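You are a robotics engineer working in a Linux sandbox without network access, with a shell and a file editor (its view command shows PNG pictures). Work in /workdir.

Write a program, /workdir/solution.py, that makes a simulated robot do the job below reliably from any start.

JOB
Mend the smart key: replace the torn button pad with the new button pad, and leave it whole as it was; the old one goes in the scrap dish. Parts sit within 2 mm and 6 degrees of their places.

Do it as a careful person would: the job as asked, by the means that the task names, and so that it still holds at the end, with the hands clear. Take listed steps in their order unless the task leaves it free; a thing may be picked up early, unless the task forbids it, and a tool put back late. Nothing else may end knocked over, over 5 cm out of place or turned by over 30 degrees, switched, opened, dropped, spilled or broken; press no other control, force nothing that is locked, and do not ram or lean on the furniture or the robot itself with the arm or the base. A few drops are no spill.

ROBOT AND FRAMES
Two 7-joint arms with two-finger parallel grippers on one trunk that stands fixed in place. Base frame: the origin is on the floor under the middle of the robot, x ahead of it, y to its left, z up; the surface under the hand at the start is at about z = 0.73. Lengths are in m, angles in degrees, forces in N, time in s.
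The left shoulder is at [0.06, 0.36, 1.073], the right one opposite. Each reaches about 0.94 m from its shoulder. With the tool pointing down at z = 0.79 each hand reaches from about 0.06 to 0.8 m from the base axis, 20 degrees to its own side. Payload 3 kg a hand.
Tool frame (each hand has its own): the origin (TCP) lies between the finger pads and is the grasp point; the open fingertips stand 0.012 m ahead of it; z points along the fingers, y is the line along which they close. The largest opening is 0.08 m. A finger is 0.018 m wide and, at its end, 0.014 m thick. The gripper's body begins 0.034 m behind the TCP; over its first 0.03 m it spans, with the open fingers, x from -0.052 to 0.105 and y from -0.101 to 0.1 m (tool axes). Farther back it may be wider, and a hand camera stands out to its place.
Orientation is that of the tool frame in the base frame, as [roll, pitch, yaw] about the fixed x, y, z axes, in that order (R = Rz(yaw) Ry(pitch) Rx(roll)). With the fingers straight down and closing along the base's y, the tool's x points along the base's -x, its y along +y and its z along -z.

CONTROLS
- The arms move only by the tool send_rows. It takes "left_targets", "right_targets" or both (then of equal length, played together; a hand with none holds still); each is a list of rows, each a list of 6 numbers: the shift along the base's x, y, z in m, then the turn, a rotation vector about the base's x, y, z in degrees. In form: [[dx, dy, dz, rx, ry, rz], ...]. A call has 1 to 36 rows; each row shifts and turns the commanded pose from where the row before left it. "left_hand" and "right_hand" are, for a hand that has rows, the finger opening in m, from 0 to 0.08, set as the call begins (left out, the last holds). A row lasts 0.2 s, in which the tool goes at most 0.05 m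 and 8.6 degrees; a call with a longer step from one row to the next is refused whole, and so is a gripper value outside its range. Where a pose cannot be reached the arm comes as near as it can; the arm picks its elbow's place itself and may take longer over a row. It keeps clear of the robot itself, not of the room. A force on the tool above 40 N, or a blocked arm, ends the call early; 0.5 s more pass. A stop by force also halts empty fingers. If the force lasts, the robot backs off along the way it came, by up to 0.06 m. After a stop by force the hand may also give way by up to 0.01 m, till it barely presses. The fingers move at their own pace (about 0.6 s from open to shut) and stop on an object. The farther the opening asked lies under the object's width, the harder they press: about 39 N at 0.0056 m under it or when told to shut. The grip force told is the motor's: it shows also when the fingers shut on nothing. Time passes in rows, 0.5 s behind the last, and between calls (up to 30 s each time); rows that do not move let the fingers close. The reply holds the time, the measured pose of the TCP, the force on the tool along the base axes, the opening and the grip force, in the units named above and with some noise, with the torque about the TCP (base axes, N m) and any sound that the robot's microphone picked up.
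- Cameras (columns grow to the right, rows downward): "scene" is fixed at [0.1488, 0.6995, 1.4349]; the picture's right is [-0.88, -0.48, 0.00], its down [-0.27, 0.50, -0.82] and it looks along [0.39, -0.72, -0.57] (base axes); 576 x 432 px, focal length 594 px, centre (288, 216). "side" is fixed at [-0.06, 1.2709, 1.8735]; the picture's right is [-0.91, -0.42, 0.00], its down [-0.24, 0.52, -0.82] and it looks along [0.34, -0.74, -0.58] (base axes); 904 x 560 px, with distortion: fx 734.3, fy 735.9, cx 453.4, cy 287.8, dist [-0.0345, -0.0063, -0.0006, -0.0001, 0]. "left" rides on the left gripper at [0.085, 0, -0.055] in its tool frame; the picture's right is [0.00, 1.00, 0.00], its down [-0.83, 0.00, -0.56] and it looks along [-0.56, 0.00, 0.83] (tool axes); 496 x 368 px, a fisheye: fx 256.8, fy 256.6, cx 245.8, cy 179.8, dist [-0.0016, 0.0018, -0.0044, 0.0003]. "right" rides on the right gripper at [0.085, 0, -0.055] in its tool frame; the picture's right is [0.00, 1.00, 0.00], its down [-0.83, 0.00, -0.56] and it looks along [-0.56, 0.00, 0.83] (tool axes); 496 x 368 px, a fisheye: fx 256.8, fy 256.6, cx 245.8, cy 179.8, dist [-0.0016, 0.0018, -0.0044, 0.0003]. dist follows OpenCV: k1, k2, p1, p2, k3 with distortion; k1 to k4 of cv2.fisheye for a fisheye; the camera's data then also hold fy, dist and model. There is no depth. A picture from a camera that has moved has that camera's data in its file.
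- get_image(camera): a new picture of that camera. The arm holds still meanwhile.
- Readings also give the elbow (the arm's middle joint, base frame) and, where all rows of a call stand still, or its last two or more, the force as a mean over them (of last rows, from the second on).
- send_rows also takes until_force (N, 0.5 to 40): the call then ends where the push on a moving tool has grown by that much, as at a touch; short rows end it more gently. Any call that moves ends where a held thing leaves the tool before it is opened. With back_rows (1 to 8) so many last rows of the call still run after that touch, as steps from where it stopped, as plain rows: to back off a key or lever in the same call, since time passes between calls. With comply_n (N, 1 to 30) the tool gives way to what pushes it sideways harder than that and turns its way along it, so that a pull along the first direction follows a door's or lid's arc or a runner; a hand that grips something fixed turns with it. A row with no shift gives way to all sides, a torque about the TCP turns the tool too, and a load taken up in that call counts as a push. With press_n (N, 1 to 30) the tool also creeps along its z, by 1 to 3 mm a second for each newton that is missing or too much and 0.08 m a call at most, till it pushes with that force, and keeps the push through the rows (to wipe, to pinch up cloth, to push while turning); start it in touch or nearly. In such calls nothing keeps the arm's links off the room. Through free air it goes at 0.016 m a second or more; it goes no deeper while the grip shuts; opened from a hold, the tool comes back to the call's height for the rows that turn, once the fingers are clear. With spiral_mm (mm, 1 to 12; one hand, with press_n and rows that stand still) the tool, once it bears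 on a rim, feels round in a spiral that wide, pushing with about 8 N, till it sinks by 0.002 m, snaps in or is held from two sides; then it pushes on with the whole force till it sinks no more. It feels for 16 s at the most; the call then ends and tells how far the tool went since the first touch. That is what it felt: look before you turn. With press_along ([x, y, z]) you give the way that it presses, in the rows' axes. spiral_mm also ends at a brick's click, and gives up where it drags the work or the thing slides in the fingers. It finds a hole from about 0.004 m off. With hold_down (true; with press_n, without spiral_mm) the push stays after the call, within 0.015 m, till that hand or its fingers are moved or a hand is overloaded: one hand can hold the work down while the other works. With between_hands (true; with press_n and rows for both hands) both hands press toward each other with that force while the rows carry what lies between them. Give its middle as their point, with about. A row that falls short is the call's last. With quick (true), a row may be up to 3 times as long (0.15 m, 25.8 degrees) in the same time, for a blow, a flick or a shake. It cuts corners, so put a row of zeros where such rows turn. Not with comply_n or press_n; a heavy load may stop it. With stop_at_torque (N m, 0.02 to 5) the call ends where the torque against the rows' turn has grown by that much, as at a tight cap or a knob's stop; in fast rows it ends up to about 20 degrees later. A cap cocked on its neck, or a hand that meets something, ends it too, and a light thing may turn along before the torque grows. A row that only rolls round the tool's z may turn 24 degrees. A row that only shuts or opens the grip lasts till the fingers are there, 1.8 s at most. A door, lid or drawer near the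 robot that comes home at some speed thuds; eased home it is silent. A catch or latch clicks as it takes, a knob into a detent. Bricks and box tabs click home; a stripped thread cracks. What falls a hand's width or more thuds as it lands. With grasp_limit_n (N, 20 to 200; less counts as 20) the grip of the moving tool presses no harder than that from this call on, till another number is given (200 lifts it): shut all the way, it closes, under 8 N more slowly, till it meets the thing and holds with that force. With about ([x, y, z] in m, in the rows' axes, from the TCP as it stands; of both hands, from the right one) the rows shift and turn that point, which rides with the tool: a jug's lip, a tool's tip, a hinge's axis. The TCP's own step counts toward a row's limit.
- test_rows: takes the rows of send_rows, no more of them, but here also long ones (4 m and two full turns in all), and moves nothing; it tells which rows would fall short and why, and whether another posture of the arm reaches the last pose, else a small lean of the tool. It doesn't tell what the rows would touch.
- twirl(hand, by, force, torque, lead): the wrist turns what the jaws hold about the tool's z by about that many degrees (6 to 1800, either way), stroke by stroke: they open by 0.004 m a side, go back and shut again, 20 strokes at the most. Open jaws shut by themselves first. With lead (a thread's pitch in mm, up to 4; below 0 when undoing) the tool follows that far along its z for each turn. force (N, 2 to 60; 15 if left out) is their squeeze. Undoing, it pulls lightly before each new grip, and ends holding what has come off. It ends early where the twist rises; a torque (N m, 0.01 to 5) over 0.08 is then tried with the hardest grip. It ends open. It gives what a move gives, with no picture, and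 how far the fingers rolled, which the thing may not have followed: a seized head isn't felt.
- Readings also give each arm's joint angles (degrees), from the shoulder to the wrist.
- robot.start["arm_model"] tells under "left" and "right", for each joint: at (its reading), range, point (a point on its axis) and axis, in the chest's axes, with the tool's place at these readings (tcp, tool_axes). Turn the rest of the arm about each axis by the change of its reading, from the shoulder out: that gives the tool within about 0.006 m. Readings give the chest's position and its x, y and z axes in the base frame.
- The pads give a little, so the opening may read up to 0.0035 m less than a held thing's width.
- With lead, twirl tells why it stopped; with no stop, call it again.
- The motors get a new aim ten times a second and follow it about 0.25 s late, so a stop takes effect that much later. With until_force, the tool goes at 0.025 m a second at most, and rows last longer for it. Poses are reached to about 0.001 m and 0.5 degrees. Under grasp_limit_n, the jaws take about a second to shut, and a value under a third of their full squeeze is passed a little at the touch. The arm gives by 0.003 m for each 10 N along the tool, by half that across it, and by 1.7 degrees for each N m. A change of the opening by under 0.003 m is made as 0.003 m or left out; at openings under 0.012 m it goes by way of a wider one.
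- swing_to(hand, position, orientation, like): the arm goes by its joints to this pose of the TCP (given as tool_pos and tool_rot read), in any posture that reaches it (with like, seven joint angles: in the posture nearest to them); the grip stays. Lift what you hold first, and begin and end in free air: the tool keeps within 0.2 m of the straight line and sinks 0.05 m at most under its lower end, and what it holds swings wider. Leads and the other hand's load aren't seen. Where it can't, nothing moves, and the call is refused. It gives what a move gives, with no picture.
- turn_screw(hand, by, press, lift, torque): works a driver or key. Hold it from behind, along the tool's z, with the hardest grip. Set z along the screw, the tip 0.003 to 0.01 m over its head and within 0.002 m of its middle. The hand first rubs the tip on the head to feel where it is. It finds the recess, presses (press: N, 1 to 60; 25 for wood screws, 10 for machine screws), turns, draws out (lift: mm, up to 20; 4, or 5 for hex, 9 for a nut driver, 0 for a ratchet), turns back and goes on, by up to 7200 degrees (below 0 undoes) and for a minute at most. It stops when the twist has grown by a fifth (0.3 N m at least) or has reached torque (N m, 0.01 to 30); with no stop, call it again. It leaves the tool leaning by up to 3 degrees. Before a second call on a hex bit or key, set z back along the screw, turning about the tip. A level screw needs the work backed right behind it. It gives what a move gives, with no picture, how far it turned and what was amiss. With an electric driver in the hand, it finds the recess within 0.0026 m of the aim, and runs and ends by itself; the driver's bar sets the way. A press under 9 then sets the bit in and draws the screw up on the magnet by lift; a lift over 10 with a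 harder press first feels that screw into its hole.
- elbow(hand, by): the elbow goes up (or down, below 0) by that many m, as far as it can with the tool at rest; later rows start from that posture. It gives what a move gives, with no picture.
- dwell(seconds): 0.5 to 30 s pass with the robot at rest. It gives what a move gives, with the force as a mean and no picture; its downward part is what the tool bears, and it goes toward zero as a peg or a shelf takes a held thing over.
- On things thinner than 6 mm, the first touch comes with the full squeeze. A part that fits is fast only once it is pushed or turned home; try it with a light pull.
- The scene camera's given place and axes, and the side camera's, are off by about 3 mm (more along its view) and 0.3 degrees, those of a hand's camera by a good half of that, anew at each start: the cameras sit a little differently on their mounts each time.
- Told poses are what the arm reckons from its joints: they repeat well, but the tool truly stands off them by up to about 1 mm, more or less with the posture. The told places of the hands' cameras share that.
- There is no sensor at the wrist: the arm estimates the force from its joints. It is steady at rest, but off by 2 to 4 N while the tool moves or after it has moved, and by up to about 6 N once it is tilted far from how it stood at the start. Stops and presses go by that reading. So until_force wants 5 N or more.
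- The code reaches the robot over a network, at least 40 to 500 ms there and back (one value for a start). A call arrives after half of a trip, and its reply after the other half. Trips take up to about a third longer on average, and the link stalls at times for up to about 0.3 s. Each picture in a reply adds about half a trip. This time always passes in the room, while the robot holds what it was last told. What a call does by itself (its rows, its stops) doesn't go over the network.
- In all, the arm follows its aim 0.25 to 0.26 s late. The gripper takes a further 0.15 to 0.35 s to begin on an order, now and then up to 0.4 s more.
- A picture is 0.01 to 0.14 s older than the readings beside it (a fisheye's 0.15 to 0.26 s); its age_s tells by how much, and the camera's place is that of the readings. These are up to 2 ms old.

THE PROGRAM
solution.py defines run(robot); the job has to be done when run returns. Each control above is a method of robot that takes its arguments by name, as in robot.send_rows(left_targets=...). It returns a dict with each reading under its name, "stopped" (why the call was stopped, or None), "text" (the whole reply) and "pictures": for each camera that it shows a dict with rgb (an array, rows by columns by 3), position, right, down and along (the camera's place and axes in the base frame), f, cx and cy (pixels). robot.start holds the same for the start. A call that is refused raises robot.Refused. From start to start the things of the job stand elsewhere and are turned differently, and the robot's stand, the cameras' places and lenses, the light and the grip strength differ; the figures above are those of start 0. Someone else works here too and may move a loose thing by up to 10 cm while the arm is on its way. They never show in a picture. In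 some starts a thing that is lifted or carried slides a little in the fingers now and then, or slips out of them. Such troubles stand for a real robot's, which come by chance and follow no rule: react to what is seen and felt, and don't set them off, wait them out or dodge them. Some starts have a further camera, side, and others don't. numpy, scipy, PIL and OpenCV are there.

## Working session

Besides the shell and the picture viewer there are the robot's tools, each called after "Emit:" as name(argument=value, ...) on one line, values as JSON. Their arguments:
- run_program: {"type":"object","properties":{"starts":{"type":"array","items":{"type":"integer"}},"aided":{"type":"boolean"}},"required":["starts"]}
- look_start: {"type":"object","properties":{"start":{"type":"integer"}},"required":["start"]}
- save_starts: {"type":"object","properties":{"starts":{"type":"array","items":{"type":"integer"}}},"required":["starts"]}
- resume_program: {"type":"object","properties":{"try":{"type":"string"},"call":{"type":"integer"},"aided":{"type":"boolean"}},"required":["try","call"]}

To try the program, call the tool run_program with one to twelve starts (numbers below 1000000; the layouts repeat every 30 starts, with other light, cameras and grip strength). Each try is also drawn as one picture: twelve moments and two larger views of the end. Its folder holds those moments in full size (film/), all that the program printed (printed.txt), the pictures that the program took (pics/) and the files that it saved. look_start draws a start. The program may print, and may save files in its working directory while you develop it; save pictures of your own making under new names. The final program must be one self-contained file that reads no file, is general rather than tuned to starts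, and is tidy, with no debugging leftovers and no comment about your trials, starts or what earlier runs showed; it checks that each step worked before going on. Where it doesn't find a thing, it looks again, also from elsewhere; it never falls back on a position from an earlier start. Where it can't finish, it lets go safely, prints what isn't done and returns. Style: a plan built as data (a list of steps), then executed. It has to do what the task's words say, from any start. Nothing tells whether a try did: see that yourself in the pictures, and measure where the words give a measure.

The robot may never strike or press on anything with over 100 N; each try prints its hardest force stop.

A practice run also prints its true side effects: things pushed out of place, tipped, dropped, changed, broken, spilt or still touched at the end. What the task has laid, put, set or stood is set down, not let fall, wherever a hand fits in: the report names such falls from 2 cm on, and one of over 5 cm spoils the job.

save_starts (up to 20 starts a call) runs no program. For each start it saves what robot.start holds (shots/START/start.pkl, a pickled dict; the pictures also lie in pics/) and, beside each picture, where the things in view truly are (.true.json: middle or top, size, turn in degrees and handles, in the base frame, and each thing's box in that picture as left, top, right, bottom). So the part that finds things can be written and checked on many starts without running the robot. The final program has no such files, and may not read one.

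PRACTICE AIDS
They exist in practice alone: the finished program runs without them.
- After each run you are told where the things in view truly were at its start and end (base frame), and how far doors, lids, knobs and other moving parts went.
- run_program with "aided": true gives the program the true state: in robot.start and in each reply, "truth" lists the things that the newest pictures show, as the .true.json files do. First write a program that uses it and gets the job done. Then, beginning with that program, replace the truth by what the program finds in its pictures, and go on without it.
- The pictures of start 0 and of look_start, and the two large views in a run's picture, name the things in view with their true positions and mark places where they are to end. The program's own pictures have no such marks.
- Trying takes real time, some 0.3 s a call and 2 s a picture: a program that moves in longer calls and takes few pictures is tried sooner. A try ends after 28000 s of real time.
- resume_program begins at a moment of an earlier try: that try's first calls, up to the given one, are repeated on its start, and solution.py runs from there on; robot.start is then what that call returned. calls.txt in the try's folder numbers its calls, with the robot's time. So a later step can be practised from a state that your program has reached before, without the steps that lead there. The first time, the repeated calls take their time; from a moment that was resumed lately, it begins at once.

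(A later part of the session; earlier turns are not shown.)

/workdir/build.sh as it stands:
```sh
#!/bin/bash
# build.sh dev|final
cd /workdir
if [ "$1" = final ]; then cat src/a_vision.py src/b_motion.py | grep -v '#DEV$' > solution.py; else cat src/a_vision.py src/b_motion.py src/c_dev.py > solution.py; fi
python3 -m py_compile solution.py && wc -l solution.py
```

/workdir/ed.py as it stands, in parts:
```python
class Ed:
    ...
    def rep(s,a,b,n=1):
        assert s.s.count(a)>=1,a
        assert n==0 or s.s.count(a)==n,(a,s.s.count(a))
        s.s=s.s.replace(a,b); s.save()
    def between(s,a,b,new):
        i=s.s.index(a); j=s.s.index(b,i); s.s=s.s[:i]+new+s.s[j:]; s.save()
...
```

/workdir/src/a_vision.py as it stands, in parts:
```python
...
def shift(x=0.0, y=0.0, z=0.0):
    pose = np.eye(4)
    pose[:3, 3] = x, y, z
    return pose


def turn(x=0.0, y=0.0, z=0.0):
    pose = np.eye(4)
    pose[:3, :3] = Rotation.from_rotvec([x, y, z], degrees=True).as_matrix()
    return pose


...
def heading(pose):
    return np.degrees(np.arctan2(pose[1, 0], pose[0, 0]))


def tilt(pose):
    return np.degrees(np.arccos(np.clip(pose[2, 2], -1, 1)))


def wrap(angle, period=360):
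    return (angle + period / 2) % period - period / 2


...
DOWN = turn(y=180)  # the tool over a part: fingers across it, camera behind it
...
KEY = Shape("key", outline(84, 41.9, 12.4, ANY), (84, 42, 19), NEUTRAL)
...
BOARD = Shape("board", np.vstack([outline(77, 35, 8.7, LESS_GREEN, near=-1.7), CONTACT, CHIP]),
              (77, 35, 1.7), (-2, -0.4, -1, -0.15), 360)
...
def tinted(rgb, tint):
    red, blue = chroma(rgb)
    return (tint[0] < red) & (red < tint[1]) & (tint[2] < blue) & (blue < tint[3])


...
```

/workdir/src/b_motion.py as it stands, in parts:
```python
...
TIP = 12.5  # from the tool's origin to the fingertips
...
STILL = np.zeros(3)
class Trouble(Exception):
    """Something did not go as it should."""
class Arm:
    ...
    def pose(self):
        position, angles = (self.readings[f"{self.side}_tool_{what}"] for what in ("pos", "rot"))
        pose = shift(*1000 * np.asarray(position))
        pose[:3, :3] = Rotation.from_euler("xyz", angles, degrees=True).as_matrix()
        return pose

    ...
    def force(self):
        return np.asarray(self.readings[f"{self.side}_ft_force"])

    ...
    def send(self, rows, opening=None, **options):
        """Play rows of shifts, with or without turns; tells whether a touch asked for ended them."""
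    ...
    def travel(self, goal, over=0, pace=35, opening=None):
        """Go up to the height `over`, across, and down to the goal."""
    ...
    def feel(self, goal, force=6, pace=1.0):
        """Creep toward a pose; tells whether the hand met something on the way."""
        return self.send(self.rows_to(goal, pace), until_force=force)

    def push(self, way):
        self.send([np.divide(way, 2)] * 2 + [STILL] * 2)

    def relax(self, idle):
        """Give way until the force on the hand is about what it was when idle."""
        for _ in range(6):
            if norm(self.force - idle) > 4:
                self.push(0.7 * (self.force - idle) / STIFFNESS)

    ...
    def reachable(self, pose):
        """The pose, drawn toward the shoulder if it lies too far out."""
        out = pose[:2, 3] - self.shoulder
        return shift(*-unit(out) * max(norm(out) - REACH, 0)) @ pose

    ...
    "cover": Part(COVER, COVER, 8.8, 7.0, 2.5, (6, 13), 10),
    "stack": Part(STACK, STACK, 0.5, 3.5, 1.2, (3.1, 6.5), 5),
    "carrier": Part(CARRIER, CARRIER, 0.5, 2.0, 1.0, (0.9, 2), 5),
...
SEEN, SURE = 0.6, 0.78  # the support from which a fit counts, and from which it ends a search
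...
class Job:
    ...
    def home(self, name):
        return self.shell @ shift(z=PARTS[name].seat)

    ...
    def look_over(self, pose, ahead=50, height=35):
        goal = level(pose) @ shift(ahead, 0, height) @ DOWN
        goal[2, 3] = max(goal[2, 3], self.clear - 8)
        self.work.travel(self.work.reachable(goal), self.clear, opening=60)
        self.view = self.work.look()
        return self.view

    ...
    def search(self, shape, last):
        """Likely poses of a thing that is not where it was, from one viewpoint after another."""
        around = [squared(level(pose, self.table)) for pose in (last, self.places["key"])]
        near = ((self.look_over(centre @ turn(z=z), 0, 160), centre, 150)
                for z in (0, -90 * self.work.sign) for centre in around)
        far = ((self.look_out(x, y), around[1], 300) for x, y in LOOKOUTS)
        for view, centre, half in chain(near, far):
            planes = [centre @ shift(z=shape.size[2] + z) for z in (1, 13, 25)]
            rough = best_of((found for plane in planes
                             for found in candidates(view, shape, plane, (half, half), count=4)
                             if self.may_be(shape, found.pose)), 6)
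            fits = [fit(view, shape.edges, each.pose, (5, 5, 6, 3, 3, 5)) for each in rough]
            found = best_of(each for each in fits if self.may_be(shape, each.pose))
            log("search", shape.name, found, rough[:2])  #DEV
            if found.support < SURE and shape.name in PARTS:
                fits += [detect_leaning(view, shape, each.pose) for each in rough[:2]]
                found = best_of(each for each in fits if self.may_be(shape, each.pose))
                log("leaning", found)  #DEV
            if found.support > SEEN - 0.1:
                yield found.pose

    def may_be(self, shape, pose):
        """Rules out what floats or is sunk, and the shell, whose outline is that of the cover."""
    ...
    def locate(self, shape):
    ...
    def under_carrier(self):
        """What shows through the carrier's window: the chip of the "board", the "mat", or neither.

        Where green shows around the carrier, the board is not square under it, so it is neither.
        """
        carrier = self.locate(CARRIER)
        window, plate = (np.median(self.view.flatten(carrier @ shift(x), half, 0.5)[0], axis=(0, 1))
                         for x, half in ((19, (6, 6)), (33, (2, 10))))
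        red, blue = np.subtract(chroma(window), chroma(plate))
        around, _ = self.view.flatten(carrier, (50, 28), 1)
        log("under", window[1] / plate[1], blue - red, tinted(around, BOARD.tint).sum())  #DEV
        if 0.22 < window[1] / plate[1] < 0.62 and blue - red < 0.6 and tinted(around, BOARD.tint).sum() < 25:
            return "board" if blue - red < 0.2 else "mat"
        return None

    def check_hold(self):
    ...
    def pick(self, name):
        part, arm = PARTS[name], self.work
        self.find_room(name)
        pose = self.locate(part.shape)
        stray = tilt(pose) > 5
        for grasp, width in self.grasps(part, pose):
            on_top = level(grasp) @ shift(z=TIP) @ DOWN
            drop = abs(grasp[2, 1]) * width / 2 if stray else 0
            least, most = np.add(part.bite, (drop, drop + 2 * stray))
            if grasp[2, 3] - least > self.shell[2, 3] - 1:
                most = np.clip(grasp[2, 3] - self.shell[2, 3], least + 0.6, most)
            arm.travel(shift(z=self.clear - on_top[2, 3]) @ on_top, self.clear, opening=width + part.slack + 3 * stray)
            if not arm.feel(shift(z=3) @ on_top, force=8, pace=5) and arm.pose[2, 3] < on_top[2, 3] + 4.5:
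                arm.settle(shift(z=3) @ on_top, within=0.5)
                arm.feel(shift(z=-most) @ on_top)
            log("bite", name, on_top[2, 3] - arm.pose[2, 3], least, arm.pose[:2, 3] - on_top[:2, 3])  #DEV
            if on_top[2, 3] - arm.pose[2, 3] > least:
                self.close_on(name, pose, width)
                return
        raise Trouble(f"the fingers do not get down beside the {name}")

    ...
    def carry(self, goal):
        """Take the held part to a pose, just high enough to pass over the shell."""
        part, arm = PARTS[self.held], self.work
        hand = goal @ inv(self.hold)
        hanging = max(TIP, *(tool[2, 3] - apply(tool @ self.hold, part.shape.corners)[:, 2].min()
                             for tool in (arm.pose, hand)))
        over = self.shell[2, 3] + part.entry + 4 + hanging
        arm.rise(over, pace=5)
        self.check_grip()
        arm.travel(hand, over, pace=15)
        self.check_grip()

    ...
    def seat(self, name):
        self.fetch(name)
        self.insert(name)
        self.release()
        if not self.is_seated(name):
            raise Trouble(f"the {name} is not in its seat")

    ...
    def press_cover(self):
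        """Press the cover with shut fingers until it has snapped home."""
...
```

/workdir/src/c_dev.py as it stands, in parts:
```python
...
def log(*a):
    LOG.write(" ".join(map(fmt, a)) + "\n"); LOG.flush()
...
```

```bash
cd /workdir && sed -n '421,$p' src/b_motion.py; cat src/c_dev.py src/x_drop.py drop.sh dg.sh lg.sh ed.py vt.py
```

```text
    def set_down(self, spot):
        """Lower the held part until it rests on the surface at a spot, and let go."""
        shape, goal = PARTS[self.held].shape, self.resting(spot)
        self.carry(shift(z=22) @ goal)
        if not self.work.feel(shift(z=5) @ goal @ inv(self.hold), force=8, pace=3):
            self.work.feel(shift(z=-8) @ goal @ inv(self.hold))
        log("set down", self.held, self.work.pose @ self.hold, goal)  #DEV
        self.release()
        self.places[shape.name] = level(self.places[shape.name], spot[2, 3] + shape.size[2])

    def insert(self, name):
        """Lower the held part into its seat, trying round about where it catches."""
        part, arm, home = PARTS[name], self.work, self.home(name)
        self.carry(shift(z=part.entry + 6) @ home)
        self.check_hold()
        nudges = list(NUDGES)
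        while nudges and self.is_held_square():
            goal = home @ shift(*nudges.pop(0)) @ inv(self.hold)
            arm.settle(shift(z=part.entry + 1.2) @ goal, pace=3)
            arm.feel(shift(z=-2) @ goal)
            self.check_grip()
            log("insert", name, as_six(inv(home) @ arm.pose @ self.hold))  #DEV
            if (arm.pose @ self.hold)[2, 3] - home[2, 3] < part.play:
                return
            arm.move(shift(z=2) @ arm.pose)
            if self.check_hold():
                nudges.insert(0, (0, 0))
        raise Trouble(f"the {name} does not go into its seat")

    def pinch_pose(self, back=0):
        """The helping hand on the loop, leaning away from the working hand, or so far drawn back."""
        pinch = self.places["key"] @ shift(58.5, 0, -6) @ turn(y=35) @ turn(z=180) @ DOWN
        return shift(z=0.4 * back) @ pinch @ shift(z=-back)

    def pinch_loop(self):
        aide = self.aide
        aide.travel(self.pinch_pose(120), opening=36)
        aide.move(self.pinch_pose(45))
        aide.settle(self.pinch_pose() @ shift(z=-12), within=0.6)
        aide.feel(self.pinch_pose(), force=8, pace=2)
        aide.settle(self.pinch_pose(), within=0.4)
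        aide.grip(0)
        if not 22 < aide.gap < 28:
            raise Trouble("the fingers have not caught the loop")

    def free_loop(self, idle):
        self.aide.relax(idle)
        self.aide.grip(36)
        self.aide.move(self.pinch_pose(45), pace=15)
        self.aide.move(self.pinch_pose(120))
        self.stand_by(self.aide)

    def pull_braced(self):
        """Pull the cover up while the helping hand pushes the shell ever harder against its end peg."""
        work, aide, key = self.work, self.aide, self.places["key"]
        brace, start, idle = key[:3, :3] @ (-1, 0, -0.55), work.pose[2, 3], work.force
        aide.push(4 * brace)
        self.close_on("cover", key, COVER.size[1])
        for _ in range(7):
            work.push((0, 0, 2))
            log("pull", work.pose[2, 3] - start, work.force - idle, aide.force, self.latched)  #DEV
            if not self.latched or work.pose[2, 3] > start + 6:
                break
            aide.push(1.5 * brace)
        if not self.latched:
            work.rise(start + 18, pace=4)
        if self.latched:
            work.relax(idle)
            work.feel(shift(z=start - work.pose[2, 3]) @ work.pose)
            self.held = None
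            raise Trouble("the cover does not come off")

    def recover(self):
        """Get back to an empty hand that is clear of the work."""
        if self.is_gripping():
            try:
                self.set_down(self.spot)
            except Trouble:
                if self.is_gripping():
                    self.work.feel(level(self.work.pose @ DOWN, self.table + TIP) @ DOWN, pace=3)
                    self.release()
        if self.held:
            shape, self.held = PARTS[self.held].shape, None
            self.places[shape.name] = level(self.work.pose @ self.hold, self.table + shape.size[2])
        if "key" in self.places:
            self.work.grip(self.work.gap + 5)
            self.work.rise(self.clear)

    # the steps of the plan

    def find_key(self):
        """Look down on the table till two pictures agree on a key, then make sure from close by."""
        self.work.calibrate()
        self.stand_by(self.aide)
        self.overview = [self.look_out(*LOOKOUTS[0])]
        for x, y in LOOKOUTS[1:]:
            view = self.look_out(x, y)
            found = best_of(detect(view, KEY, rough.pose, (8, 8), (3, 3, 0.5, 0.3, 0.3, 3), 4)
                            for other in self.overview
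                            for rough in candidates(other, KEY, shift(500, 0, TABLE + KEY_TOP), (220, 250), count=6))
            self.overview.append(view)
            log("key", found)  #DEV
            if found.support > SURE:
                self.places["key"] = level(found.pose) @ turn(z=180 * (found.pose[1, 0] * self.work.sign > 0))
                found = self.measure(KEY, self.places["key"])
                if found.support > SURE:
                    self.places["key"] = level(found.pose)
                    return
        raise Trouble("the key is nowhere to be seen")

    def find_loop(self):
        """See which end of the key has the loop; the hand on that side will hold it."""
        key, lead = self.places["key"], 0
        from_side = (self.look_over(key @ turn(z=90 * self.work.sign), ahead, 50) for ahead in (40, 10, 55))
        for view in chain(self.overview, from_side):
            seen = fit(view, KEY.edges, key, (1, 1, 0.5, 0.2, 0.2, 1)).pose
            front, back = (fit(view, LOOP, seen @ turn(z=z), np.full(6, 0.3)).support for z in (0, 180))
            lead += front - back
            log("loop", front, back)  #DEV
            if abs(lead) > 0.5:
                break
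        else:
            raise Trouble("the key's loop cannot be made out")
        self.places["key"] = key @ turn(z=180 * (lead < 0))
        if self.places["key"][1, 0] * self.aide.sign < 0:
            self.aide.calibrate()
            self.stand_by(self.work)
            self.work, self.aide = self.aide, self.work

    def find_things(self):
        plane = level(self.places["key"], self.table + 20)
        for view in chain(self.overview, (self.look_out(x, y) for x, y in LOOKOUTS)):
            for shape in (NEW_PAD, DISH):
                if shape.name not in self.places:
                    found = detect(view, shape, plane, (200, 280), (5, 5, 2, 0.5, 0.5, 5))
                    log("wide", shape.name, found)  #DEV
                    if found.support > SEEN:
                        self.places[shape.name] = level(found.pose)
            if {NEW_PAD.name, DISH.name} <= set(self.places):
                return
        raise Trouble("the new pad or the scrap dish is nowhere to be seen")

    def pull_cover(self):
        if not self.latched:
            return
        self.find_room("cover")
        key = self.places["key"] = level(self.locate(KEY))
        self.shell = key @ shift(z=-PARTS["cover"].seat)
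        self.places.update({name: self.home(name) for name in ("cover", "carrier", "board", "torn pad")})
        grasp = key @ shift(z=2.5) @ turn(y=-25) @ DOWN
        self.work.travel(shift(z=35) @ grasp, self.clear, opening=COVER.size[1] + PARTS["cover"].slack)
        self.work.settle(grasp, within=0.4)
        idle = self.aide.force
        try:
            self.pinch_loop()
            idle = self.aide.force
            self.pull_braced()
        finally:
            self.free_loop(idle)
        self.check_grip()

    def lay_aside(self, name):
        if self.held != name:
            self.pick(name)
        self.set_down(self.spot)
        lying = self.locate(PARTS[name].shape)
        if tilt(lying) > 5 or norm((lying - self.spot)[:2, 3]) > 20:
            raise Trouble(f"the {name} does not lie flat in its place")

    def lay_stack_aside(self):
        """Take out the carrier and the board: together while they are, else one after the other."""
        under = self.under_carrier()
        if under == "board":
            self.lay_aside("stack")
            under = self.under_carrier()
        if under is None:
            self.lay_aside("carrier")
        if under != "board" and self.locate(BOARD)[2, 3] > self.table + 15:
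            self.lay_aside("board")

    def is_scrapped(self, name):
        shape = PARTS[name].shape
        pose = inv(self.places[DISH.name]) @ self.locate(shape)
        log("in dish", pose)  #DEV
        return pose[2, 3] < -3 and np.all(np.abs(apply(pose, shape.corners)[:, :2]) < np.divide(DISH.size[:2], 2))

    def scrap(self, name):
        dish = self.locate(DISH)
        if self.is_scrapped(name):
            return
        self.fetch(name)
        floor = squared(dish) @ shift(z=4 - DISH.size[2])
        self.carry(shift(z=30) @ self.resting(floor))
        found = detect(self.work.look(), DISH, dish, (6, 6), (2, 2, 0.5, 0.3, 0.3, 2), 4)
        log("dish", found)  #DEV
        if found.support < SEEN - 0.1:
            raise Trouble("the scrap dish has been moved")
        self.check_hold()
        self.set_down(floor)
        if not self.is_scrapped(name):
            raise Trouble(f"the {name} does not lie in the dish")

    def check_empty(self):
        if not any(self.follow_shell(self.look_over(self.shell, ahead), EMPTY_SHELL) for ahead in (50, 40, 55)):
            raise Trouble("the empty shell cannot be made out")

    def seat(self, name):
        self.fetch(name)
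        self.insert(name)
        self.release()
        if not self.is_seated(name):
            raise Trouble(f"the {name} is not in its seat")

    def seat_stack(self):
        """Seat the board and the carrier: together while they are, else one after the other."""
        under = self.under_carrier()
        if under is None:
            self.lay_aside("carrier")
        if under != "board" and not self.is_seated("board"):
            self.seat("board")
        self.seat("stack" if under == "board" else "carrier")
        if self.under_carrier() != "board":
            raise Trouble("the board is not under the carrier")

    def press_cover(self):
        """Press the cover with shut fingers until it has snapped home."""
        arm = self.work
        if not self.latched:
            on_top = self.home("cover") @ shift(z=TIP) @ DOWN
            arm.travel(shift(z=6) @ on_top, self.clear, opening=0)
            idle = arm.force
            arm.feel(shift(z=-3) @ on_top)
            while not self.latched and arm.force[2] - idle[2] < 30 and arm.pose[2, 3] > on_top[2, 3] - 4:
                arm.push((0, 0, -1.5))
                log("press", arm.pose[2, 3] - on_top[2, 3], arm.force - idle, self.latched)  #DEV
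            arm.relax(idle)
        if not (self.is_seated("cover") and self.latched):
            self.seat("cover")
            raise Trouble("the cover has not snapped home")

    def withdraw(self):
        if "key" in self.places:
            self.work.rise(self.clear + 150, pace=35)


PLAN = [
    ("find the key", Job.find_key),
    ("find the key's loop", Job.find_loop),
    ("find the new pad and the scrap dish", Job.find_things),
    ("pull the cover off", Job.pull_cover),
    ("lay the cover on the mat", Job.lay_aside, "cover"),
    ("lay the board and the carrier with its cell on the mat", Job.lay_stack_aside),
    ("put the torn pad in the scrap dish", Job.scrap, "torn pad"),
    ("see that the shell is empty", Job.check_empty),
    ("seat the new pad", Job.seat, "new pad"),
    ("seat the board and the carrier", Job.seat_stack),
    ("seat the cover", Job.seat, "cover"),
    ("press the cover home", Job.press_cover),
    ("take the hand away", Job.withdraw),
]


def carry_out(job, title, step, *arguments):
    """Try a step until it has worked, tidying up after each failure; tells whether it has."""
    log("==", title)  #DEV
    for _ in range(TRIES):
        try:
            step(job, *arguments)
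            return True
        except Trouble as trouble:
            print(f"{title}: {trouble}")
            log("!!", trouble)  #DEV
        with suppress(Trouble):
            job.recover()
    return False


def run(robot):
    robot = spy(robot)  #DEV
    job = Job(robot)
    for index, step in enumerate(PLAN):
        if not carry_out(job, *step):
            with suppress(Trouble):
                job.withdraw()
            print("Not done:", "; ".join(title for title, *_ in PLAN[index:]))
            post_mortem(job)  #DEV
            return
    print("The key is mended.")


import pickle, time
np.set_printoptions(precision=2, suppress=True, linewidth=200)
LOG = open("log.txt", "w")
def fmt(a):
    if isinstance(a, Fit): return fmt(a.pose) + "@%.2f" % a.support
    if isinstance(a, np.ndarray) and a.shape == (4, 4):
        return str(np.r_[a[:3, 3], heading(a), as_six(inv(level(a)) @ a)[3:5]].round(1).tolist())
    if isinstance(a, np.ndarray): return str(a.round(2).tolist())
    if isinstance(a, (float, np.floating)): return "%.2f" % a
    if isinstance(a, list): return "[" + " ".join(map(fmt, a)) + "]"
    return str(a)
def log(*a):
    LOG.write(" ".join(map(fmt, a)) + "\n"); LOG.flush()
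class spy:
    def __init__(s, robot):
        s.robot, s.n, s.seen = robot, 0, {}
        s.start = robot.start
        s.Refused = robot.Refused
        s.last = {k: v for k, v in robot.start.items() if k not in ("pictures", "arm_model")}
    def __getattr__(s, name):
        def call(**k):
            r = getattr(s.robot, name)(**k); s.n += 1
            s.last.update({a: b for a, b in r.items() if a != "pictures"})
            if name == "get_image":
                c = k["camera"]; p = dict(r["pictures"][c])
                pickle.dump({"pic": p, "read": s.last, "side": c}, open("p%03d.pkl" % s.n, "wb"))
                out = []
                for t in r.get("truth", []):
                    n = t["name"].replace("smart key ", "").replace("button ", "")
                    if any(w in n for w in ("cover", "shell", "pad", "board", "carrier", "cell", "dish")) and "centre" in t:
                        v = [round(1000 * x) for x in t["centre"]] + [round(t.get("yaw", 0)), t.get("tilt", 0)]
                        if n not in s.seen or np.abs(np.subtract(v, s.seen[n])).max() > 1: out.append("%s%s" % (n, v)); s.seen[n] = v
                log("   #%d pic %s t%.0f" % (s.n, c, s.last["time"]), *out)
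            elif name == "send_rows":
                h = "left" if "left_targets" in k else "right"; L = s.last
                st = (r["stopped"] or "")
                st = "TOUCH" if "force on the tool changed" in st else st
                log("      #%d %s n%d" % (s.n, h[0], len(k[h + "_targets"])), 1000 * np.array(L[h + "_tool_pos"]), "F", L[h + "_ft_force"], "g %.1f/%.0f" % (1000 * L[h + "_finger_gap"], L[h + "_grip_force"]), st, r.get("heard", ""))
            else:
                log("      #%d" % s.n, name, r["text"][:300].replace("\n", " | "))
            return r
        return call
def post_mortem(job):
    job.work.look()
    job.work.robot.get_image(camera="scene")


import random
DROPS = DROPS_HERE
_carry = Job.carry
def carry(self, goal):
    arm = self.work
    far = norm((goal - arm.pose @ self.hold)[:2, 3]) > 40
    tag = self.held + (" in" if norm((goal - self.shell)[:2, 3]) < 5 else " out")
    if far and random.random() < DROPS.pop(tag, 0):
        move = arm.move
        def dropping(goal, pace=35, opening=None):
            rows = arm.rows_to(goal, pace)
            if norm(rows[0][:2]) * len(rows) < 30: return move(goal, pace, opening)
            del arm.move
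            k = random.randrange(0, len(rows))
            if k: arm.send(rows[:k])
            print("INJECT", tag, k, len(rows)); log("!! INJECT", tag, k, len(rows), arm.pose)
            arm.send((rows[k:] + [STILL] * 3)[:3], arm.gap + 8)
            arm.send([STILL] * 5, 0)
            raise Trouble("injected")
        arm.move = dropping
    return _carry(self, goal)
Job.carry = carry
#!/bin/bash
cd /workdir; ./build.sh dev && sed "s/DROPS_HERE/$1/" src/x_drop.py >> solution.py
#!/bin/bash
# digest: dg.sh RUN [pattern]
for d in $(ls -d /workdir/runs/$1_start* | sort -t t -k4 -n); do echo "--- $(basename $d)"; grep -E "${2:-^(!!|search|leaning)}" $d/log.txt | cut -c1-${3:-170}; done
#!/bin/bash
# lg.sh RUNDIR [from-pattern] : log without the motion lines
sed -n "/${2:-== find the key}/,\$p" /workdir/runs/$1/log.txt | grep -vE "^      #|^spot|^   #[0-9]+ pic (right|left) t[0-9]+$" | cut -c1-${3:-160}
class Ed:
    def __init__(s,p): s.p=p; s.s=open(p).read()
    def rep(s,a,b,n=1):
        assert s.s.count(a)>=1,a
        assert n==0 or s.s.count(a)==n,(a,s.s.count(a))
        s.s=s.s.replace(a,b); s.save()
    def between(s,a,b,new):
        i=s.s.index(a); j=s.s.index(b,i); s.s=s.s[:i]+new+s.s[j:]; s.save()
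    def save(s): open(s.p,'w').write(s.s)
A=Ed('/workdir/src/a_vision.py'); B=Ed('/workdir/src/b_motion.py')
import sys,pickle,time,numpy as np,cv2,importlib.util
from scipy.spatial.transform import Rotation
exec(open('/workdir/src/a_vision.py').read())
np.set_printoptions(precision=2,suppress=True,linewidth=170)
def toolpose(r,h):
    T=shift(*1000*np.array(r[h+'_tool_pos'])); T[:3,:3]=Rotation.from_euler('xyz',r[h+'_tool_rot'],degrees=True).as_matrix(); return T
M0=shift(85.61,-0.3,-57.06)@turn(0.01,0.04,-0.1)@turn(y=-34.27)@turn(z=90)
def load(f,mount=M0,h='right'):
    d=pickle.load(open(f,'rb')); return View(d['pic'],toolpose(d['read'],h),1000*d['read'][h+'_finger_gap'],mount)
def draw(view,items,sc=3,box=None,gamma=0.7,on_hand=False):
    im=cv2.resize((255*(view.rgb/255)**gamma).astype('uint8'),None,fx=sc,fy=sc,interpolation=cv2.INTER_CUBIC)
    allp=[]
    for edges,pose in items:
        P,F,A,t=view.find_edges(edges,pose,1.5,on_hand)
        if not len(P): continue
        at=view.pixels(apply(pose,P)); m=np.abs(((at-F)*A).sum(1)); allp.append(at)
        for a,tt,mm in zip(at,t,m):
            cv2.circle(im,tuple(np.round(((a+.5)*sc-.5)*8).astype(int)),10,(0,255,0) if tt>.5 and mm<.8 else (255,255,0) if tt>.2 and mm<.8 else (255,0,0),-1,cv2.LINE_AA,3)
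    if box is None and allp:
        a=np.vstack(allp); box=np.r_[np.maximum(a.min(0)-18,0),a.max(0)+18].astype(int)
    return im if box is None else im[box[1]*sc:box[3]*sc,box[0]*sc:box[2]*sc]
def sheet(ims,cols,dst,size=(480,560),labels=None):
    M=np.zeros((size[1]*((len(ims)+cols-1)//cols),size[0]*cols,3),'uint8')
    for i,im in enumerate(ims):
        s=min((size[0]-3)/im.shape[1],(size[1]-3)/im.shape[0]); im=cv2.resize(im,None,fx=s,fy=s,interpolation=cv2.INTER_AREA if s<1 else cv2.INTER_CUBIC)
        if labels: cv2.putText(im,labels[i],(3,14),0,0.5,(0,255,255),1,cv2.LINE_AA)
        M[(i//cols)*size[1]:(i//cols)*size[1]+im.shape[0],(i%cols)*size[0]:(i%cols)*size[0]+im.shape[1]]=im
    cv2.imwrite(dst,M[...,::-1])
def show(P): return np.r_[P[:3,3],heading(P),as_six(inv(level(P))@P)[3:5]]
import re
def mount_of(run,side='right'):
    for l in open(run+'/log.txt'):
        m=re.match(r'mount %s \[(.*)\] (.*)'%side,l)
        if m and float(m.group(2))>0.8: break
    f=sorted(__import__('glob').glob(run+'/p[0-9]*.pkl'))
    for g in f:
        d=pickle.load(open(g,'rb'))
        if d['side']==side:
            r=true_mount(d['pic'],1000*d['read'][side+'_finger_gap'])
            if r.support>0.8: return r.pose
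def rl(run,n,cache={}):
    if run not in cache: cache[run]=mount_of('runs/'+run)
    return load('runs/%s/p%03d.pkl'%(run,n),cache[run])
```

```bash
cd /workdir && cp src/a_vision.py old_a_vision_v3.py && cp src/b_motion.py old_b_motion_v3.py && grep -h "^under" runs/02[3-7]*/log.txt | awk '{print $2,$3,$4}' | sort -n | awk '{printf "%s | ", $0} END {print ""}'; ./lg.sh 027_start11 "== seat the cover" | head -50
```

```text
0.33 0.06 0 | 0.33 0.06 0 | 0.34 0.06 0 | 0.34 0.06 1 | 0.37 0.29 0 | 0.37 0.33 0 | 0.38 0.31 0 | 0.38 0.32 0 | 0.38 0.33 0 | 0.39 0.08 0 | 0.39 0.08 0 | 0.39 0.08 0 | 0.39 0.31 0 | 0.41 -0.02 17 | 0.42 0.03 0 | 0.42 0.07 0 | 0.43 -0.01 0 | 0.43 -0.02 0 | 0.43 0.08 1 | 0.44 -0.00 15 | 0.44 0.10 0 | 0.46 -0.02 0 | 0.46 0.04 0 | 0.46 0.05 0 | 0.46 0.05 1 | 0.47 0.02 0 | 0.47 0.03 0 | 0.47 0.04 0 | 0.47 0.04 1 | 0.47 0.04 11 | 0.47 0.08 0 | 0.47 0.08 0 | 0.48 0.03 0 | 0.48 0.04 1 | 0.48 0.05 0 | 0.48 0.05 0 | 0.49 -0.01 0 | 0.49 -0.02 0 | 0.49 0.04 0 | 0.50 -0.02 0 | 0.50 -0.02 0 | 0.50 -0.02 0 | 0.52 -0.02 0 | 0.53 -0.02 0 | 0.54 0.05 0 | 0.55 0.06 0 | 0.56 0.02 0 | 0.56 0.07 0 | 0.58 0.05 0 | 0.59 0.05 0 | 0.60 0.07 0 | 0.60 0.07 0 | 0.63 -0.01 0 | 0.64 0.03 0 | 
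== seat the cover
close cover [412.5, 132.0, 747.3, 97.5, 1.2, -0.6]@0.25
search cover [398.3, 225.3, 743.8, -88.9, -4.2, 3.9]@0.68 [[396.0, 225.9, 746.1, -90.7, 0.0, 0.0]@0.66 [391.1, 219.3, 758.1, -90.7, 0.0, 0.0]@0.54]
leaning [398.6, 224.9, 743.6, -88.6, -7.3, 5.6]@0.78
close cover [396.6, 223.4, 746.7, -90.5, -6.0, 3.2]@0.68
leaning [396.3, 223.6, 747.2, -90.3, -0.2, -0.1]@0.79
bite cover 13.09 6 [-0.4, 0.34]
   #355 pic right t541 cover[564, -9, 776, 90, 0]
hold cover firm [-0.29, -0.02, 0.14, 0.04, 0.06, 0.06] 0.91 loose [-0.42, -0.05, 0.28, 0.18, 0.18, 0.07] 0.93
insert cover [0.2, -0.35, 5.35, -0.06, 0.2, -0.14]
   #363 pic right t550 cover[565, -8, 771, 90, 0]
hold cover firm [-0.08, -0.02, 0.09, 0.03, 0.06, 0.0] 0.89 loose [-0.18, -0.03, 0.2, 0.16, 0.15, 0.01] 0.90
insert cover [0.02, -0.06, 0.54, -0.12, 0.07, 0.37]
   #374 pic right t563 cover[565, -9, 764, 90, 0]
seated cover [565.1, -8.2, 771.7, 90.3, -0.3, -0.0]@0.99 [-0.59, -0.54, 0.88, -0.34, -0.01, 0.35]
== press the cover home
press 0.62 [1.4, -0.7, 4.3] False
press 0.52 [1.6, -0.6, 6.0] False
press -0.48 [0.6, -1.2, 8.9] True
seated cover [564.8, -9.5, 770.3, 90.3, 0.1, 0.1]@0.96 [-1.88, -0.22, -0.47, 0.06, 0.14, 0.31]
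close cover [564.5, -9.6, 770.1, 90.3, -0.0, -0.0]@0.96
bite cover 7.88 6 [0.17, 0.17]
   #403 pic right t604 new pad[565, -8, 769, -91, 0] cover[565, -8, 776, 90, 0] shell[565, -2, 770, -90, 0]
hold cover firm [0.78, -0.07, 0.17, -0.02, -0.0, -0.06] 0.88 loose [0.63, -0.05, 0.34, -0.1, 0.11, -0.05] 0.88
insert cover [-0.13, -0.69, -0.72, -0.03, -0.01, -0.21]
   #414 pic right t617 new pad[566, -10, 755, -89, 0] cover[565, -10, 763, 91, 0] shell[565, -3, 757, -89, 0]
seated cover [565.4, -8.9, 770.3, 91.1, -0.1, -0.1]@0.94 [-1.26, -0.83, -0.45, -0.13, -0.1, 1.08]
!! the cover has not snapped home
seated cover [565.7, -9.1, 770.2, 91.0, -0.2, -0.2]@0.95 [-1.46, -1.1, -0.56, -0.19, -0.25, 1.03]
close cover [565.7, -9.5, 770.2, 90.9, -0.3, -0.1]@0.95
bite cover 8.00 6 [0.37, 0.35]
   #436 pic right t647 new pad[565, -8, 770, -91, 1] cover[564, -8, 777, 89, 1] shell[564, -1, 771, -91, 1]
hold cover firm [0.48, 0.01, 0.06, 0.02, 0.02, -0.46] 0.82 loose [0.47, -0.0, 0.11, 0.1, 0.07, -0.5] 0.82
insert cover [-0.43, -0.15, -0.41, -0.15, -0.06, -0.02]
   #446 pic right t660 new pad[565, -9, 755, -90, 0] cover[564, -9, 763, 90, 0] shell[565, -3, 757, -90, 0]
seated cover [565.0, -8.4, 770.4, 90.0, -0.3, -0.1]@0.97 [-0.71, -0.43, -0.33, -0.27, -0.11, 0.05]
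!! the cover has not snapped home
seated cover [565.0, -8.6, 770.3, 90.0, -0.1, -0.1]@0.97 [-0.92, -0.43, -0.46, -0.15, -0.11, 0.06]
== take the hand away
```

```bash
cd /workdir && grep -h "^bite" runs/027*/log.txt | sort | awk '{printf "%s | ", $0} END {print ""}' | cut -c1-3000; ./dg.sh 027 '^(!!|search|leaning)' 150
```

```text
bite board 1.60 0.70 [0.28, -0.04] | bite board 1.67 0.70 [0.09, -0.87] | bite carrier 1.30 0.90 [0.24, 0.24] | bite carrier 1.81 0.90 [-0.31, -0.04] | bite carrier 1.94 0.90 [-0.01, -0.16] | bite carrier 2.31 0.90 [0.02, -0.47] | bite carrier 2.35 0.90 [0.14, -0.41] | bite cover 12.57 6 [0.3, -0.53] | bite cover 13.05 6 [-0.31, -0.34] | bite cover 13.05 6 [-0.63, -0.7] | bite cover 13.09 6 [-0.4, 0.34] | bite cover 13.40 6 [-0.79, 0.15] | bite cover 13.49 6 [0.02, 0.26] | bite cover 13.69 6 [-0.02, -0.4] | bite cover 13.70 6 [-0.24, 0.16] | bite cover 14.06 6 [-0.72, 0.09] | bite cover 14.23 6 [-0.62, 0.57] | bite cover 7.88 6 [0.17, 0.17] | bite cover 8.00 6 [0.37, 0.35] | bite cover 9.62 6 [-0.32, 0.23] | bite new pad 2.94 2.00 [0.47, -1.23] | bite new pad 2.99 2.00 [0.41, 0.53] | bite new pad 3.05 2.00 [0.06, -0.01] | bite new pad 3.15 2.00 [-0.12, 0.37] | bite new pad 3.35 2.00 [-0.39, 0.58] | bite new pad 3.56 2.00 [0.21, -0.54] | bite new pad 3.65 2.00 [-0.09, -0.24] | bite new pad 3.77 2.00 [0.33, 0.0] | bite new pad 3.86 2.00 [-0.38, -0.16] | bite new pad 3.95 2.00 [0.45, -0.08] | bite stack 2.66 3.10 [-0.53, -0.04] | bite stack 2.70 3.10 [-0.09, 0.76] | bite stack 3.04 3.10 [-0.06, 0.57] | bite stack 3.23 3.10 [-0.11, -0.1] | bite stack 3.24 3.10 [-0.01, -0.12] | bite stack 3.85 3.10 [0.59, 0.44] | bite stack 3.89 3.10 [0.21, 0.03] | bite stack 3.99 3.10 [0.21, -0.15] | bite stack 4.09 3.10 [-0.06, 0.11] | bite stack 4.14 3.10 [1.32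, -0.17] | bite stack 4.28 3.10 [0.37, -0.05] | bite stack 5.55 3.10 [-0.14, -0.16] | bite stack 5.65 3.10 [0.21, -0.53] | bite stack 6.18 3.10 [-0.08, 0.12] | bite stack 6.23 3.10 [0.13, 0.43] | bite stack 6.27 3.10 [-0.25, 0.3] | bite stack 6.36 3.10 [0.07, 0.29] | bite stack 6.38 3.10 [-0.22, -0.31] | bite stack 6.39 3.10 [0.32, -0.18] | bite stack 6.80 3.10 [0.25, 0.33] | bite stack 6.89 3.10 [-0.19, -0.01] | bite torn pad 2.58 2.00 [0.14, 0.2] | bite torn pad 2.89 2.00 [-0.6, -0.16] | bite torn pad 3.09 2.00 [0.43, 0.54] | bite torn pad 3.18 2.00 [0.24, 0.16] | bite torn pad 3.25 2.00 [-0.38, -0.18] | bite torn pad 3.46 2.00 [-0.18, -0.39] | bite torn pad 3.55 2.00 [0.26, -0.16] | bite torn pad 3.90 2.00 [-0.13, -0.3] | bite torn pad 4.20 2.00 [-0.18, 0.29] | bite torn pad 4.20 2.00 [0.1, 0.12] | 
--- 027_start11
leaning [411.9, 142.8, 747.4, 89.3, 1.3, -0.4]@0.77
!! the fingers do not get down beside the stack
!! the stack does not go into its seat
search cover [398.3, 225.3, 743.8, -88.9, -4.2, 3.9]@0.68 [[396.0, 225.9, 746.1, -90.7, 0.0, 0.0]@0.66 [391.1, 219.3, 758.1, -90.7, 0.0, 0.0]@0.54]
leaning [398.6, 224.9, 743.6, -88.6, -7.3, 5.6]@0.78
leaning [396.3, 223.6, 747.2, -90.3, -0.2, -0.1]@0.79
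!! the cover has not snapped home
!! the cover has not snapped home
--- 027_start12
--- 027_start13
--- 027_start14
!! stopped in row 1 (right hand): the held thing left the tool; the commanded pose is now the measured one
--- 027_start15
search board [472.9, 92.2, 733.4, 90.3, -0.1, 0.9]@0.94 [[473.0, 89.4, 732.5, 90.1, 0.0, 0.0]@0.37 [473.2, 85.5, 744.5, 91.4, 0.0, 0.0]@0.31]
--- 027_start16
!! stopped in row 3 (right hand): the held thing left the tool; the commanded pose is now the measured one
leaning [559.6, 39.2, 751.7, 95.4, 5.6, 12.0]@0.53
search cover [565.6, 39.3, 771.3, -87.7, -1.6, 0.3]@0.84 [[566.1, 39.1, 770.1, -87.9, 0.0, 0.0]@0.95 [566.1, 35.3, 770.1, -87.9, 0.0, 0.0]@0.61]
--- 027_start17
--- 027_start18
search board [471.3, 92.5, 731.9, 89.8, -0.0, 0.2]@0.93 [[471.3, 90.1, 732.6, 89.9, 0.0, 0.0]@0.59 [471.7, 83.7, 744.6, 89.9, 0.0, 0.0]@0.41]
--- 027_start19
--- 027_start20
```

```bash
cd /workdir && cat > /tmp/e1.py <<'EOF'
exec(open('/workdir/ed.py').read())
B.between('''    def press_cover(self):''','''    def withdraw''','''    def press_cover(self):
        """Press the cover with shut fingers until it has snapped home."""
        arm, on_top = self.work, self.home("cover") @ shift(z=TIP) @ DOWN
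        if not self.latched:
            arm.travel(shift(z=6) @ on_top, self.clear, opening=0)
            idle = arm.force
            arm.feel(shift(z=-3) @ on_top)
            while not self.latched and arm.force[2] - idle[2] < 30 and arm.pose[2, 3] > on_top[2, 3] - 4:
                arm.push((0, 0, -1.5))
                log("press", arm.pose[2, 3] - on_top[2, 3], arm.force - idle, self.latched)  #DEV
            arm.relax(idle)
        if not self.latched:
            self.seat("cover")
            raise Trouble("the cover has not snapped home")
        top = self.locate(KEY)
        if top[2, 3] > self.home("cover")[2, 3] + 1.5 or tilt(top) > 2:
            raise Trouble("the cover does not lie flat on the shell")

''')
B.rep('''        self.work.travel(self.work.reachable(goal), self.clear, opening=60)
        self.view''','''        self.work.travel(self.work.reachable(goal), self.clear, opening=60)
        self.work.send([STILL])
        self.view''')
B.rep('''            if found.support > SEEN - 0.1:
                yield found.pose
''','''            if found.support > SEEN - 0.1:
                swing = heading(found.pose) - heading(last)
                yield found.pose @ turn(z=wrap(swing, shape.period) - swing)
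''')
B.rep('''        if 0.22 < window[1] / plate[1] < 0.62 and blue - red < 0.6 and tinted(around, BOARD.tint).sum() < 25:
            return "board" if blue - red < 0.2 else "mat"
        return None
''','''        if 0.22 < window[1] / plate[1] < 0.8 and blue - red < 0.6 and tinted(around, BOARD.tint).sum() < 40:
            return "board" if blue - red < 0.2 else "mat"
        return None
''')
B.rep('''        over = self.shell[2, 3] + part.entry + 4 + hanging
        arm.rise''','''        over = self.shell[2, 3] + part.entry + 4 + hanging if norm((hand - arm.pose)[:2, 3]) > 8 else 0
        arm.rise''')
EOF
python3 /tmp/e1.py; ./lg.sh 027_start11 "== lay the board" | head -70
```

```text
== lay the board and the carrier with its cell on the mat
   #61 pic right t104 circuit board[564, -10, 761, -91, 0] cell carrier[564, -10, 763, -91, 0] large coin cell[564, -24, 765, -91, 0]
close carrier [564.2, -9.0, 762.3, 89.1, -0.3, -0.3]@0.99
under 0.46 0.04 0
close carrier [564.1, -9.6, 762.3, 89.1, -0.3, -0.1]@0.99
bite stack 6.36 3.10 [0.07, 0.29]
set down stack [477.1, 142.0, 738.7, 90.3, 0.0, 0.2] [476.6, 142.6, 735.1, 90.1, 0.0, 0.0]
   #85 pic right t141 circuit board[477, 141, 735, -90, 0] cell carrier[478, 141, 736, -90, 0] large coin cell[478, 127, 739, -90, 0] cover[396, 223, 740, -90, 
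close carrier [477.6, 142.1, 735.4, 90.3, -0.1, -0.1]@0.99
close carrier [477.9, 142.4, 736.1, 90.3, -0.2, -0.1]@0.99
under 0.46 0.05 0
== put the torn pad in the scrap dish
   #92 pic right t148 torn pad[565, -10, 755, -91, 0]
close scrap dish [710.1, -2.2, 751.7, 109.4, 0.4, 0.1]@0.88
close torn pad [564.7, -10.0, 758.2, 89.1, 0.2, 0.1]@1.00
in dish [41.0, 139.8, 5.6, -20.3, -0.2, -0.1]
close torn pad [563.8, -10.2, 757.4, 89.1, 0.1, 0.2]@1.00
bite torn pad 3.09 2.00 [0.43, 0.54]
   #110 pic right t177 torn pad[710, -3, 770, -161, 0]
dish [710.6, -2.1, 751.0, 109.0, 0.5, 0.0]@0.82
hold torn pad firm [0.16, -0.07, -0.07, -0.04, 0.21, 0.07] 0.93 loose [0.74, -0.06, -0.57, -0.19, -0.05, 0.1] 0.93
set down torn pad [710.8, -2.1, 740.8, 19.5, 0.0, 0.3] [710.1, -2.2, 742.2, 19.4, 0.0, 0.0]
   #120 pic right t189 torn pad[711, -3, 737, -161, 0]
close torn pad [711.7, -1.8, 740.3, 19.5, -0.1, 0.0]@0.99
in dish [-0.2, -1.7, -11.3, -89.9, -0.0, -0.4]
== see that the shell is empty
shell empty shell [564.5, -9.1, 761.4, 90.1, -0.0, -0.0]@0.93
== seat the new pad
close new pad [465.3, -31.4, 749.9, 65.2, 0.1, 0.2]@0.98
bite new pad 3.15 2.00 [-0.12, 0.37]
   #140 pic right t219 new pad[564, -9, 765, -89, 0]
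hold new pad firm [0.25, -0.05, 0.07, -0.0, -0.15, 0.28] 0.98 loose [0.39, -0.09, 0.26, -0.15, -1.34, 0.15] 0.80
insert new pad [0.36, 0.04, 0.32, -0.02, 0.27, -0.04]
   #151 pic right t232 new pad[564, -9, 755, -90, 0]
shell shell [564.2, -8.2, 761.5, 90.1, 0.0, -0.0]@0.93
seated new pad [564.1, -7.9, 758.4, 90.1, -0.0, -0.1]@0.98 [0.34, 0.09, 0.15, -0.0, -0.1, 0.01]
== seat the board and the carrier
close carrier [477.8, 142.2, 735.5, 90.4, -0.2, -0.3]@0.99
under 0.46 0.05 1
close carrier [478.3, 141.3, 734.5, 90.3, -0.2, -0.3]@0.99
bite stack 2.70 3.10 [-0.09, 0.76]
bite stack 3.04 3.10 [-0.06, 0.57]
bite stack 2.66 3.10 [-0.53, -0.04]
!! the fingers do not get down beside the stack
close carrier [477.6, 142.1, 735.6, 90.4, -0.1, -0.0]@0.99
under 0.47 0.04 1
close carrier [477.7, 141.8, 735.5, 90.4, -0.2, -0.3]@0.99
bite stack 3.85 3.10 [0.59, 0.44]
   #201 pic right t309 circuit board[565, -9, 772, -90, 0] cell carrier[565, -9, 774, -90, 0] large coin cell[565, -23, 776, -90, 0]
hold stack firm [0.86, -0.0, 0.1, -0.04, -0.13, -0.25] 0.96 loose [0.76, 0.01, 0.21, -0.19, -0.09, -0.26] 0.96
insert stack [-0.13, -0.24, 3.24, 0.36, 0.13, 0.24]
   #209 pic right t317 circuit board[565, -10, 761, -90, 0] cell carrier[565, -10, 767, -90, 4] large coin cell[565, -24, 768, -90, 4]
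hold stack firm [-1.29, 0.32, -0.09, 0.02, 0.12, -0.73] 0.49 loose [-0.21, 0.03, -1.02, -0.12, -4.63, -0.06] 0.93
insert stack [0.13, -0.56, 1.55, -0.06, -0.1, 0.08]
   #217 pic right t326 cell carrier[565, -9, 766, -90, 0] large coin cell[565, -23, 769, -90, 0]
hold stack firm [-0.08, -0.05, 0.04, -0.01, 0.04, -0.11] 0.91 loose [-0.12, -0.05, 0.1, -0.07, 0.1, -0.12] 0.91
insert stack [0.35, -0.11, 1.39, -0.07, -0.06, -0.03]
hold stack firm [-0.05, 0.01, 0.05, -0.02, 0.07, -0.01] 0.91 loose [-0.15, 0.03, 0.17, -0.15, 0.18, 0.01] 0.89
insert stack [1.27, -0.65, 1.65, 0.21, 0.21, 0.04]
hold stack firm [-0.07, -0.0, 0.05, -0.0, 0.11, -0.02] 0.95 loose [-0.12, 0.01, 0.12, -0.07, 0.18, -0.01] 0.94
insert stack [-0.95, -0.34, 1.49, 0.31, 0.01, 0.31]
hold stack firm [-0.0, 0.0, 0.03, -0.0, 0.04, -0.0] 0.96 loose [-0.0, 0.02, 0.04, -0.06, 0.06, 0.01] 0.96
insert stack [0.04, 1.28, 3.22, 0.4, 0.16, 0.01]
   #245 pic right t354 cell carrier[563, -9, 768, -90, 1] large coin cell[563, -23, 770, -90, 1]
hold stack firm [0.02, -0.01, 0.07, 0.02, -0.29, 0.04] 0.94 loose [0.08, -0.01, -0.01, 0.11, -0.43, 0.05] 0.94
insert stack [0.04, -1.0, 1.29, -0.07, -0.04, -0.41]
   #253 pic right t362 cell carrier[565, -9, 766, -90, 0] large coin cell[565, -23, 768, -90, 0]
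hold stack firm [0.01, 0.09, -0.01, 0.01, -0.06, 0.07] 0.95 loose [0.08, 0.09, -0.1, 0.03, -0.15, 0.08] 0.95
insert stack [1.51, 0.12, 1.98, 0.23, 0.1, 0.13]
hold stack firm [0.01, 0.01, 0.02, -0.0, -0.08, -0.0] 0.92 loose [0.04, -0.05, -0.01, 0.05, -0.14, -0.09] 0.93
```

```bash
cd /workdir && cat > /tmp/e2.py <<'EOF'
exec(open('/workdir/ed.py').read())
B.rep('''return "board" if blue - red < 0.2 else "mat"''','''return "board" if blue - red < 0.2 and carrier[2, 3] > self.table + 3.3 else "mat"''')
B.rep('''(3.1, 6.5), 5)''','''(1.5, 6.5), 5)''')
B.rep('''            if grasp[2, 3] - least > self.shell[2, 3] - 1:''','''            if grasp[2, 3] > self.shell[2, 3] + 2.2:''')
EOF
python3 /tmp/e2.py; ./build.sh dev
```

```text
1085 solution.py
```

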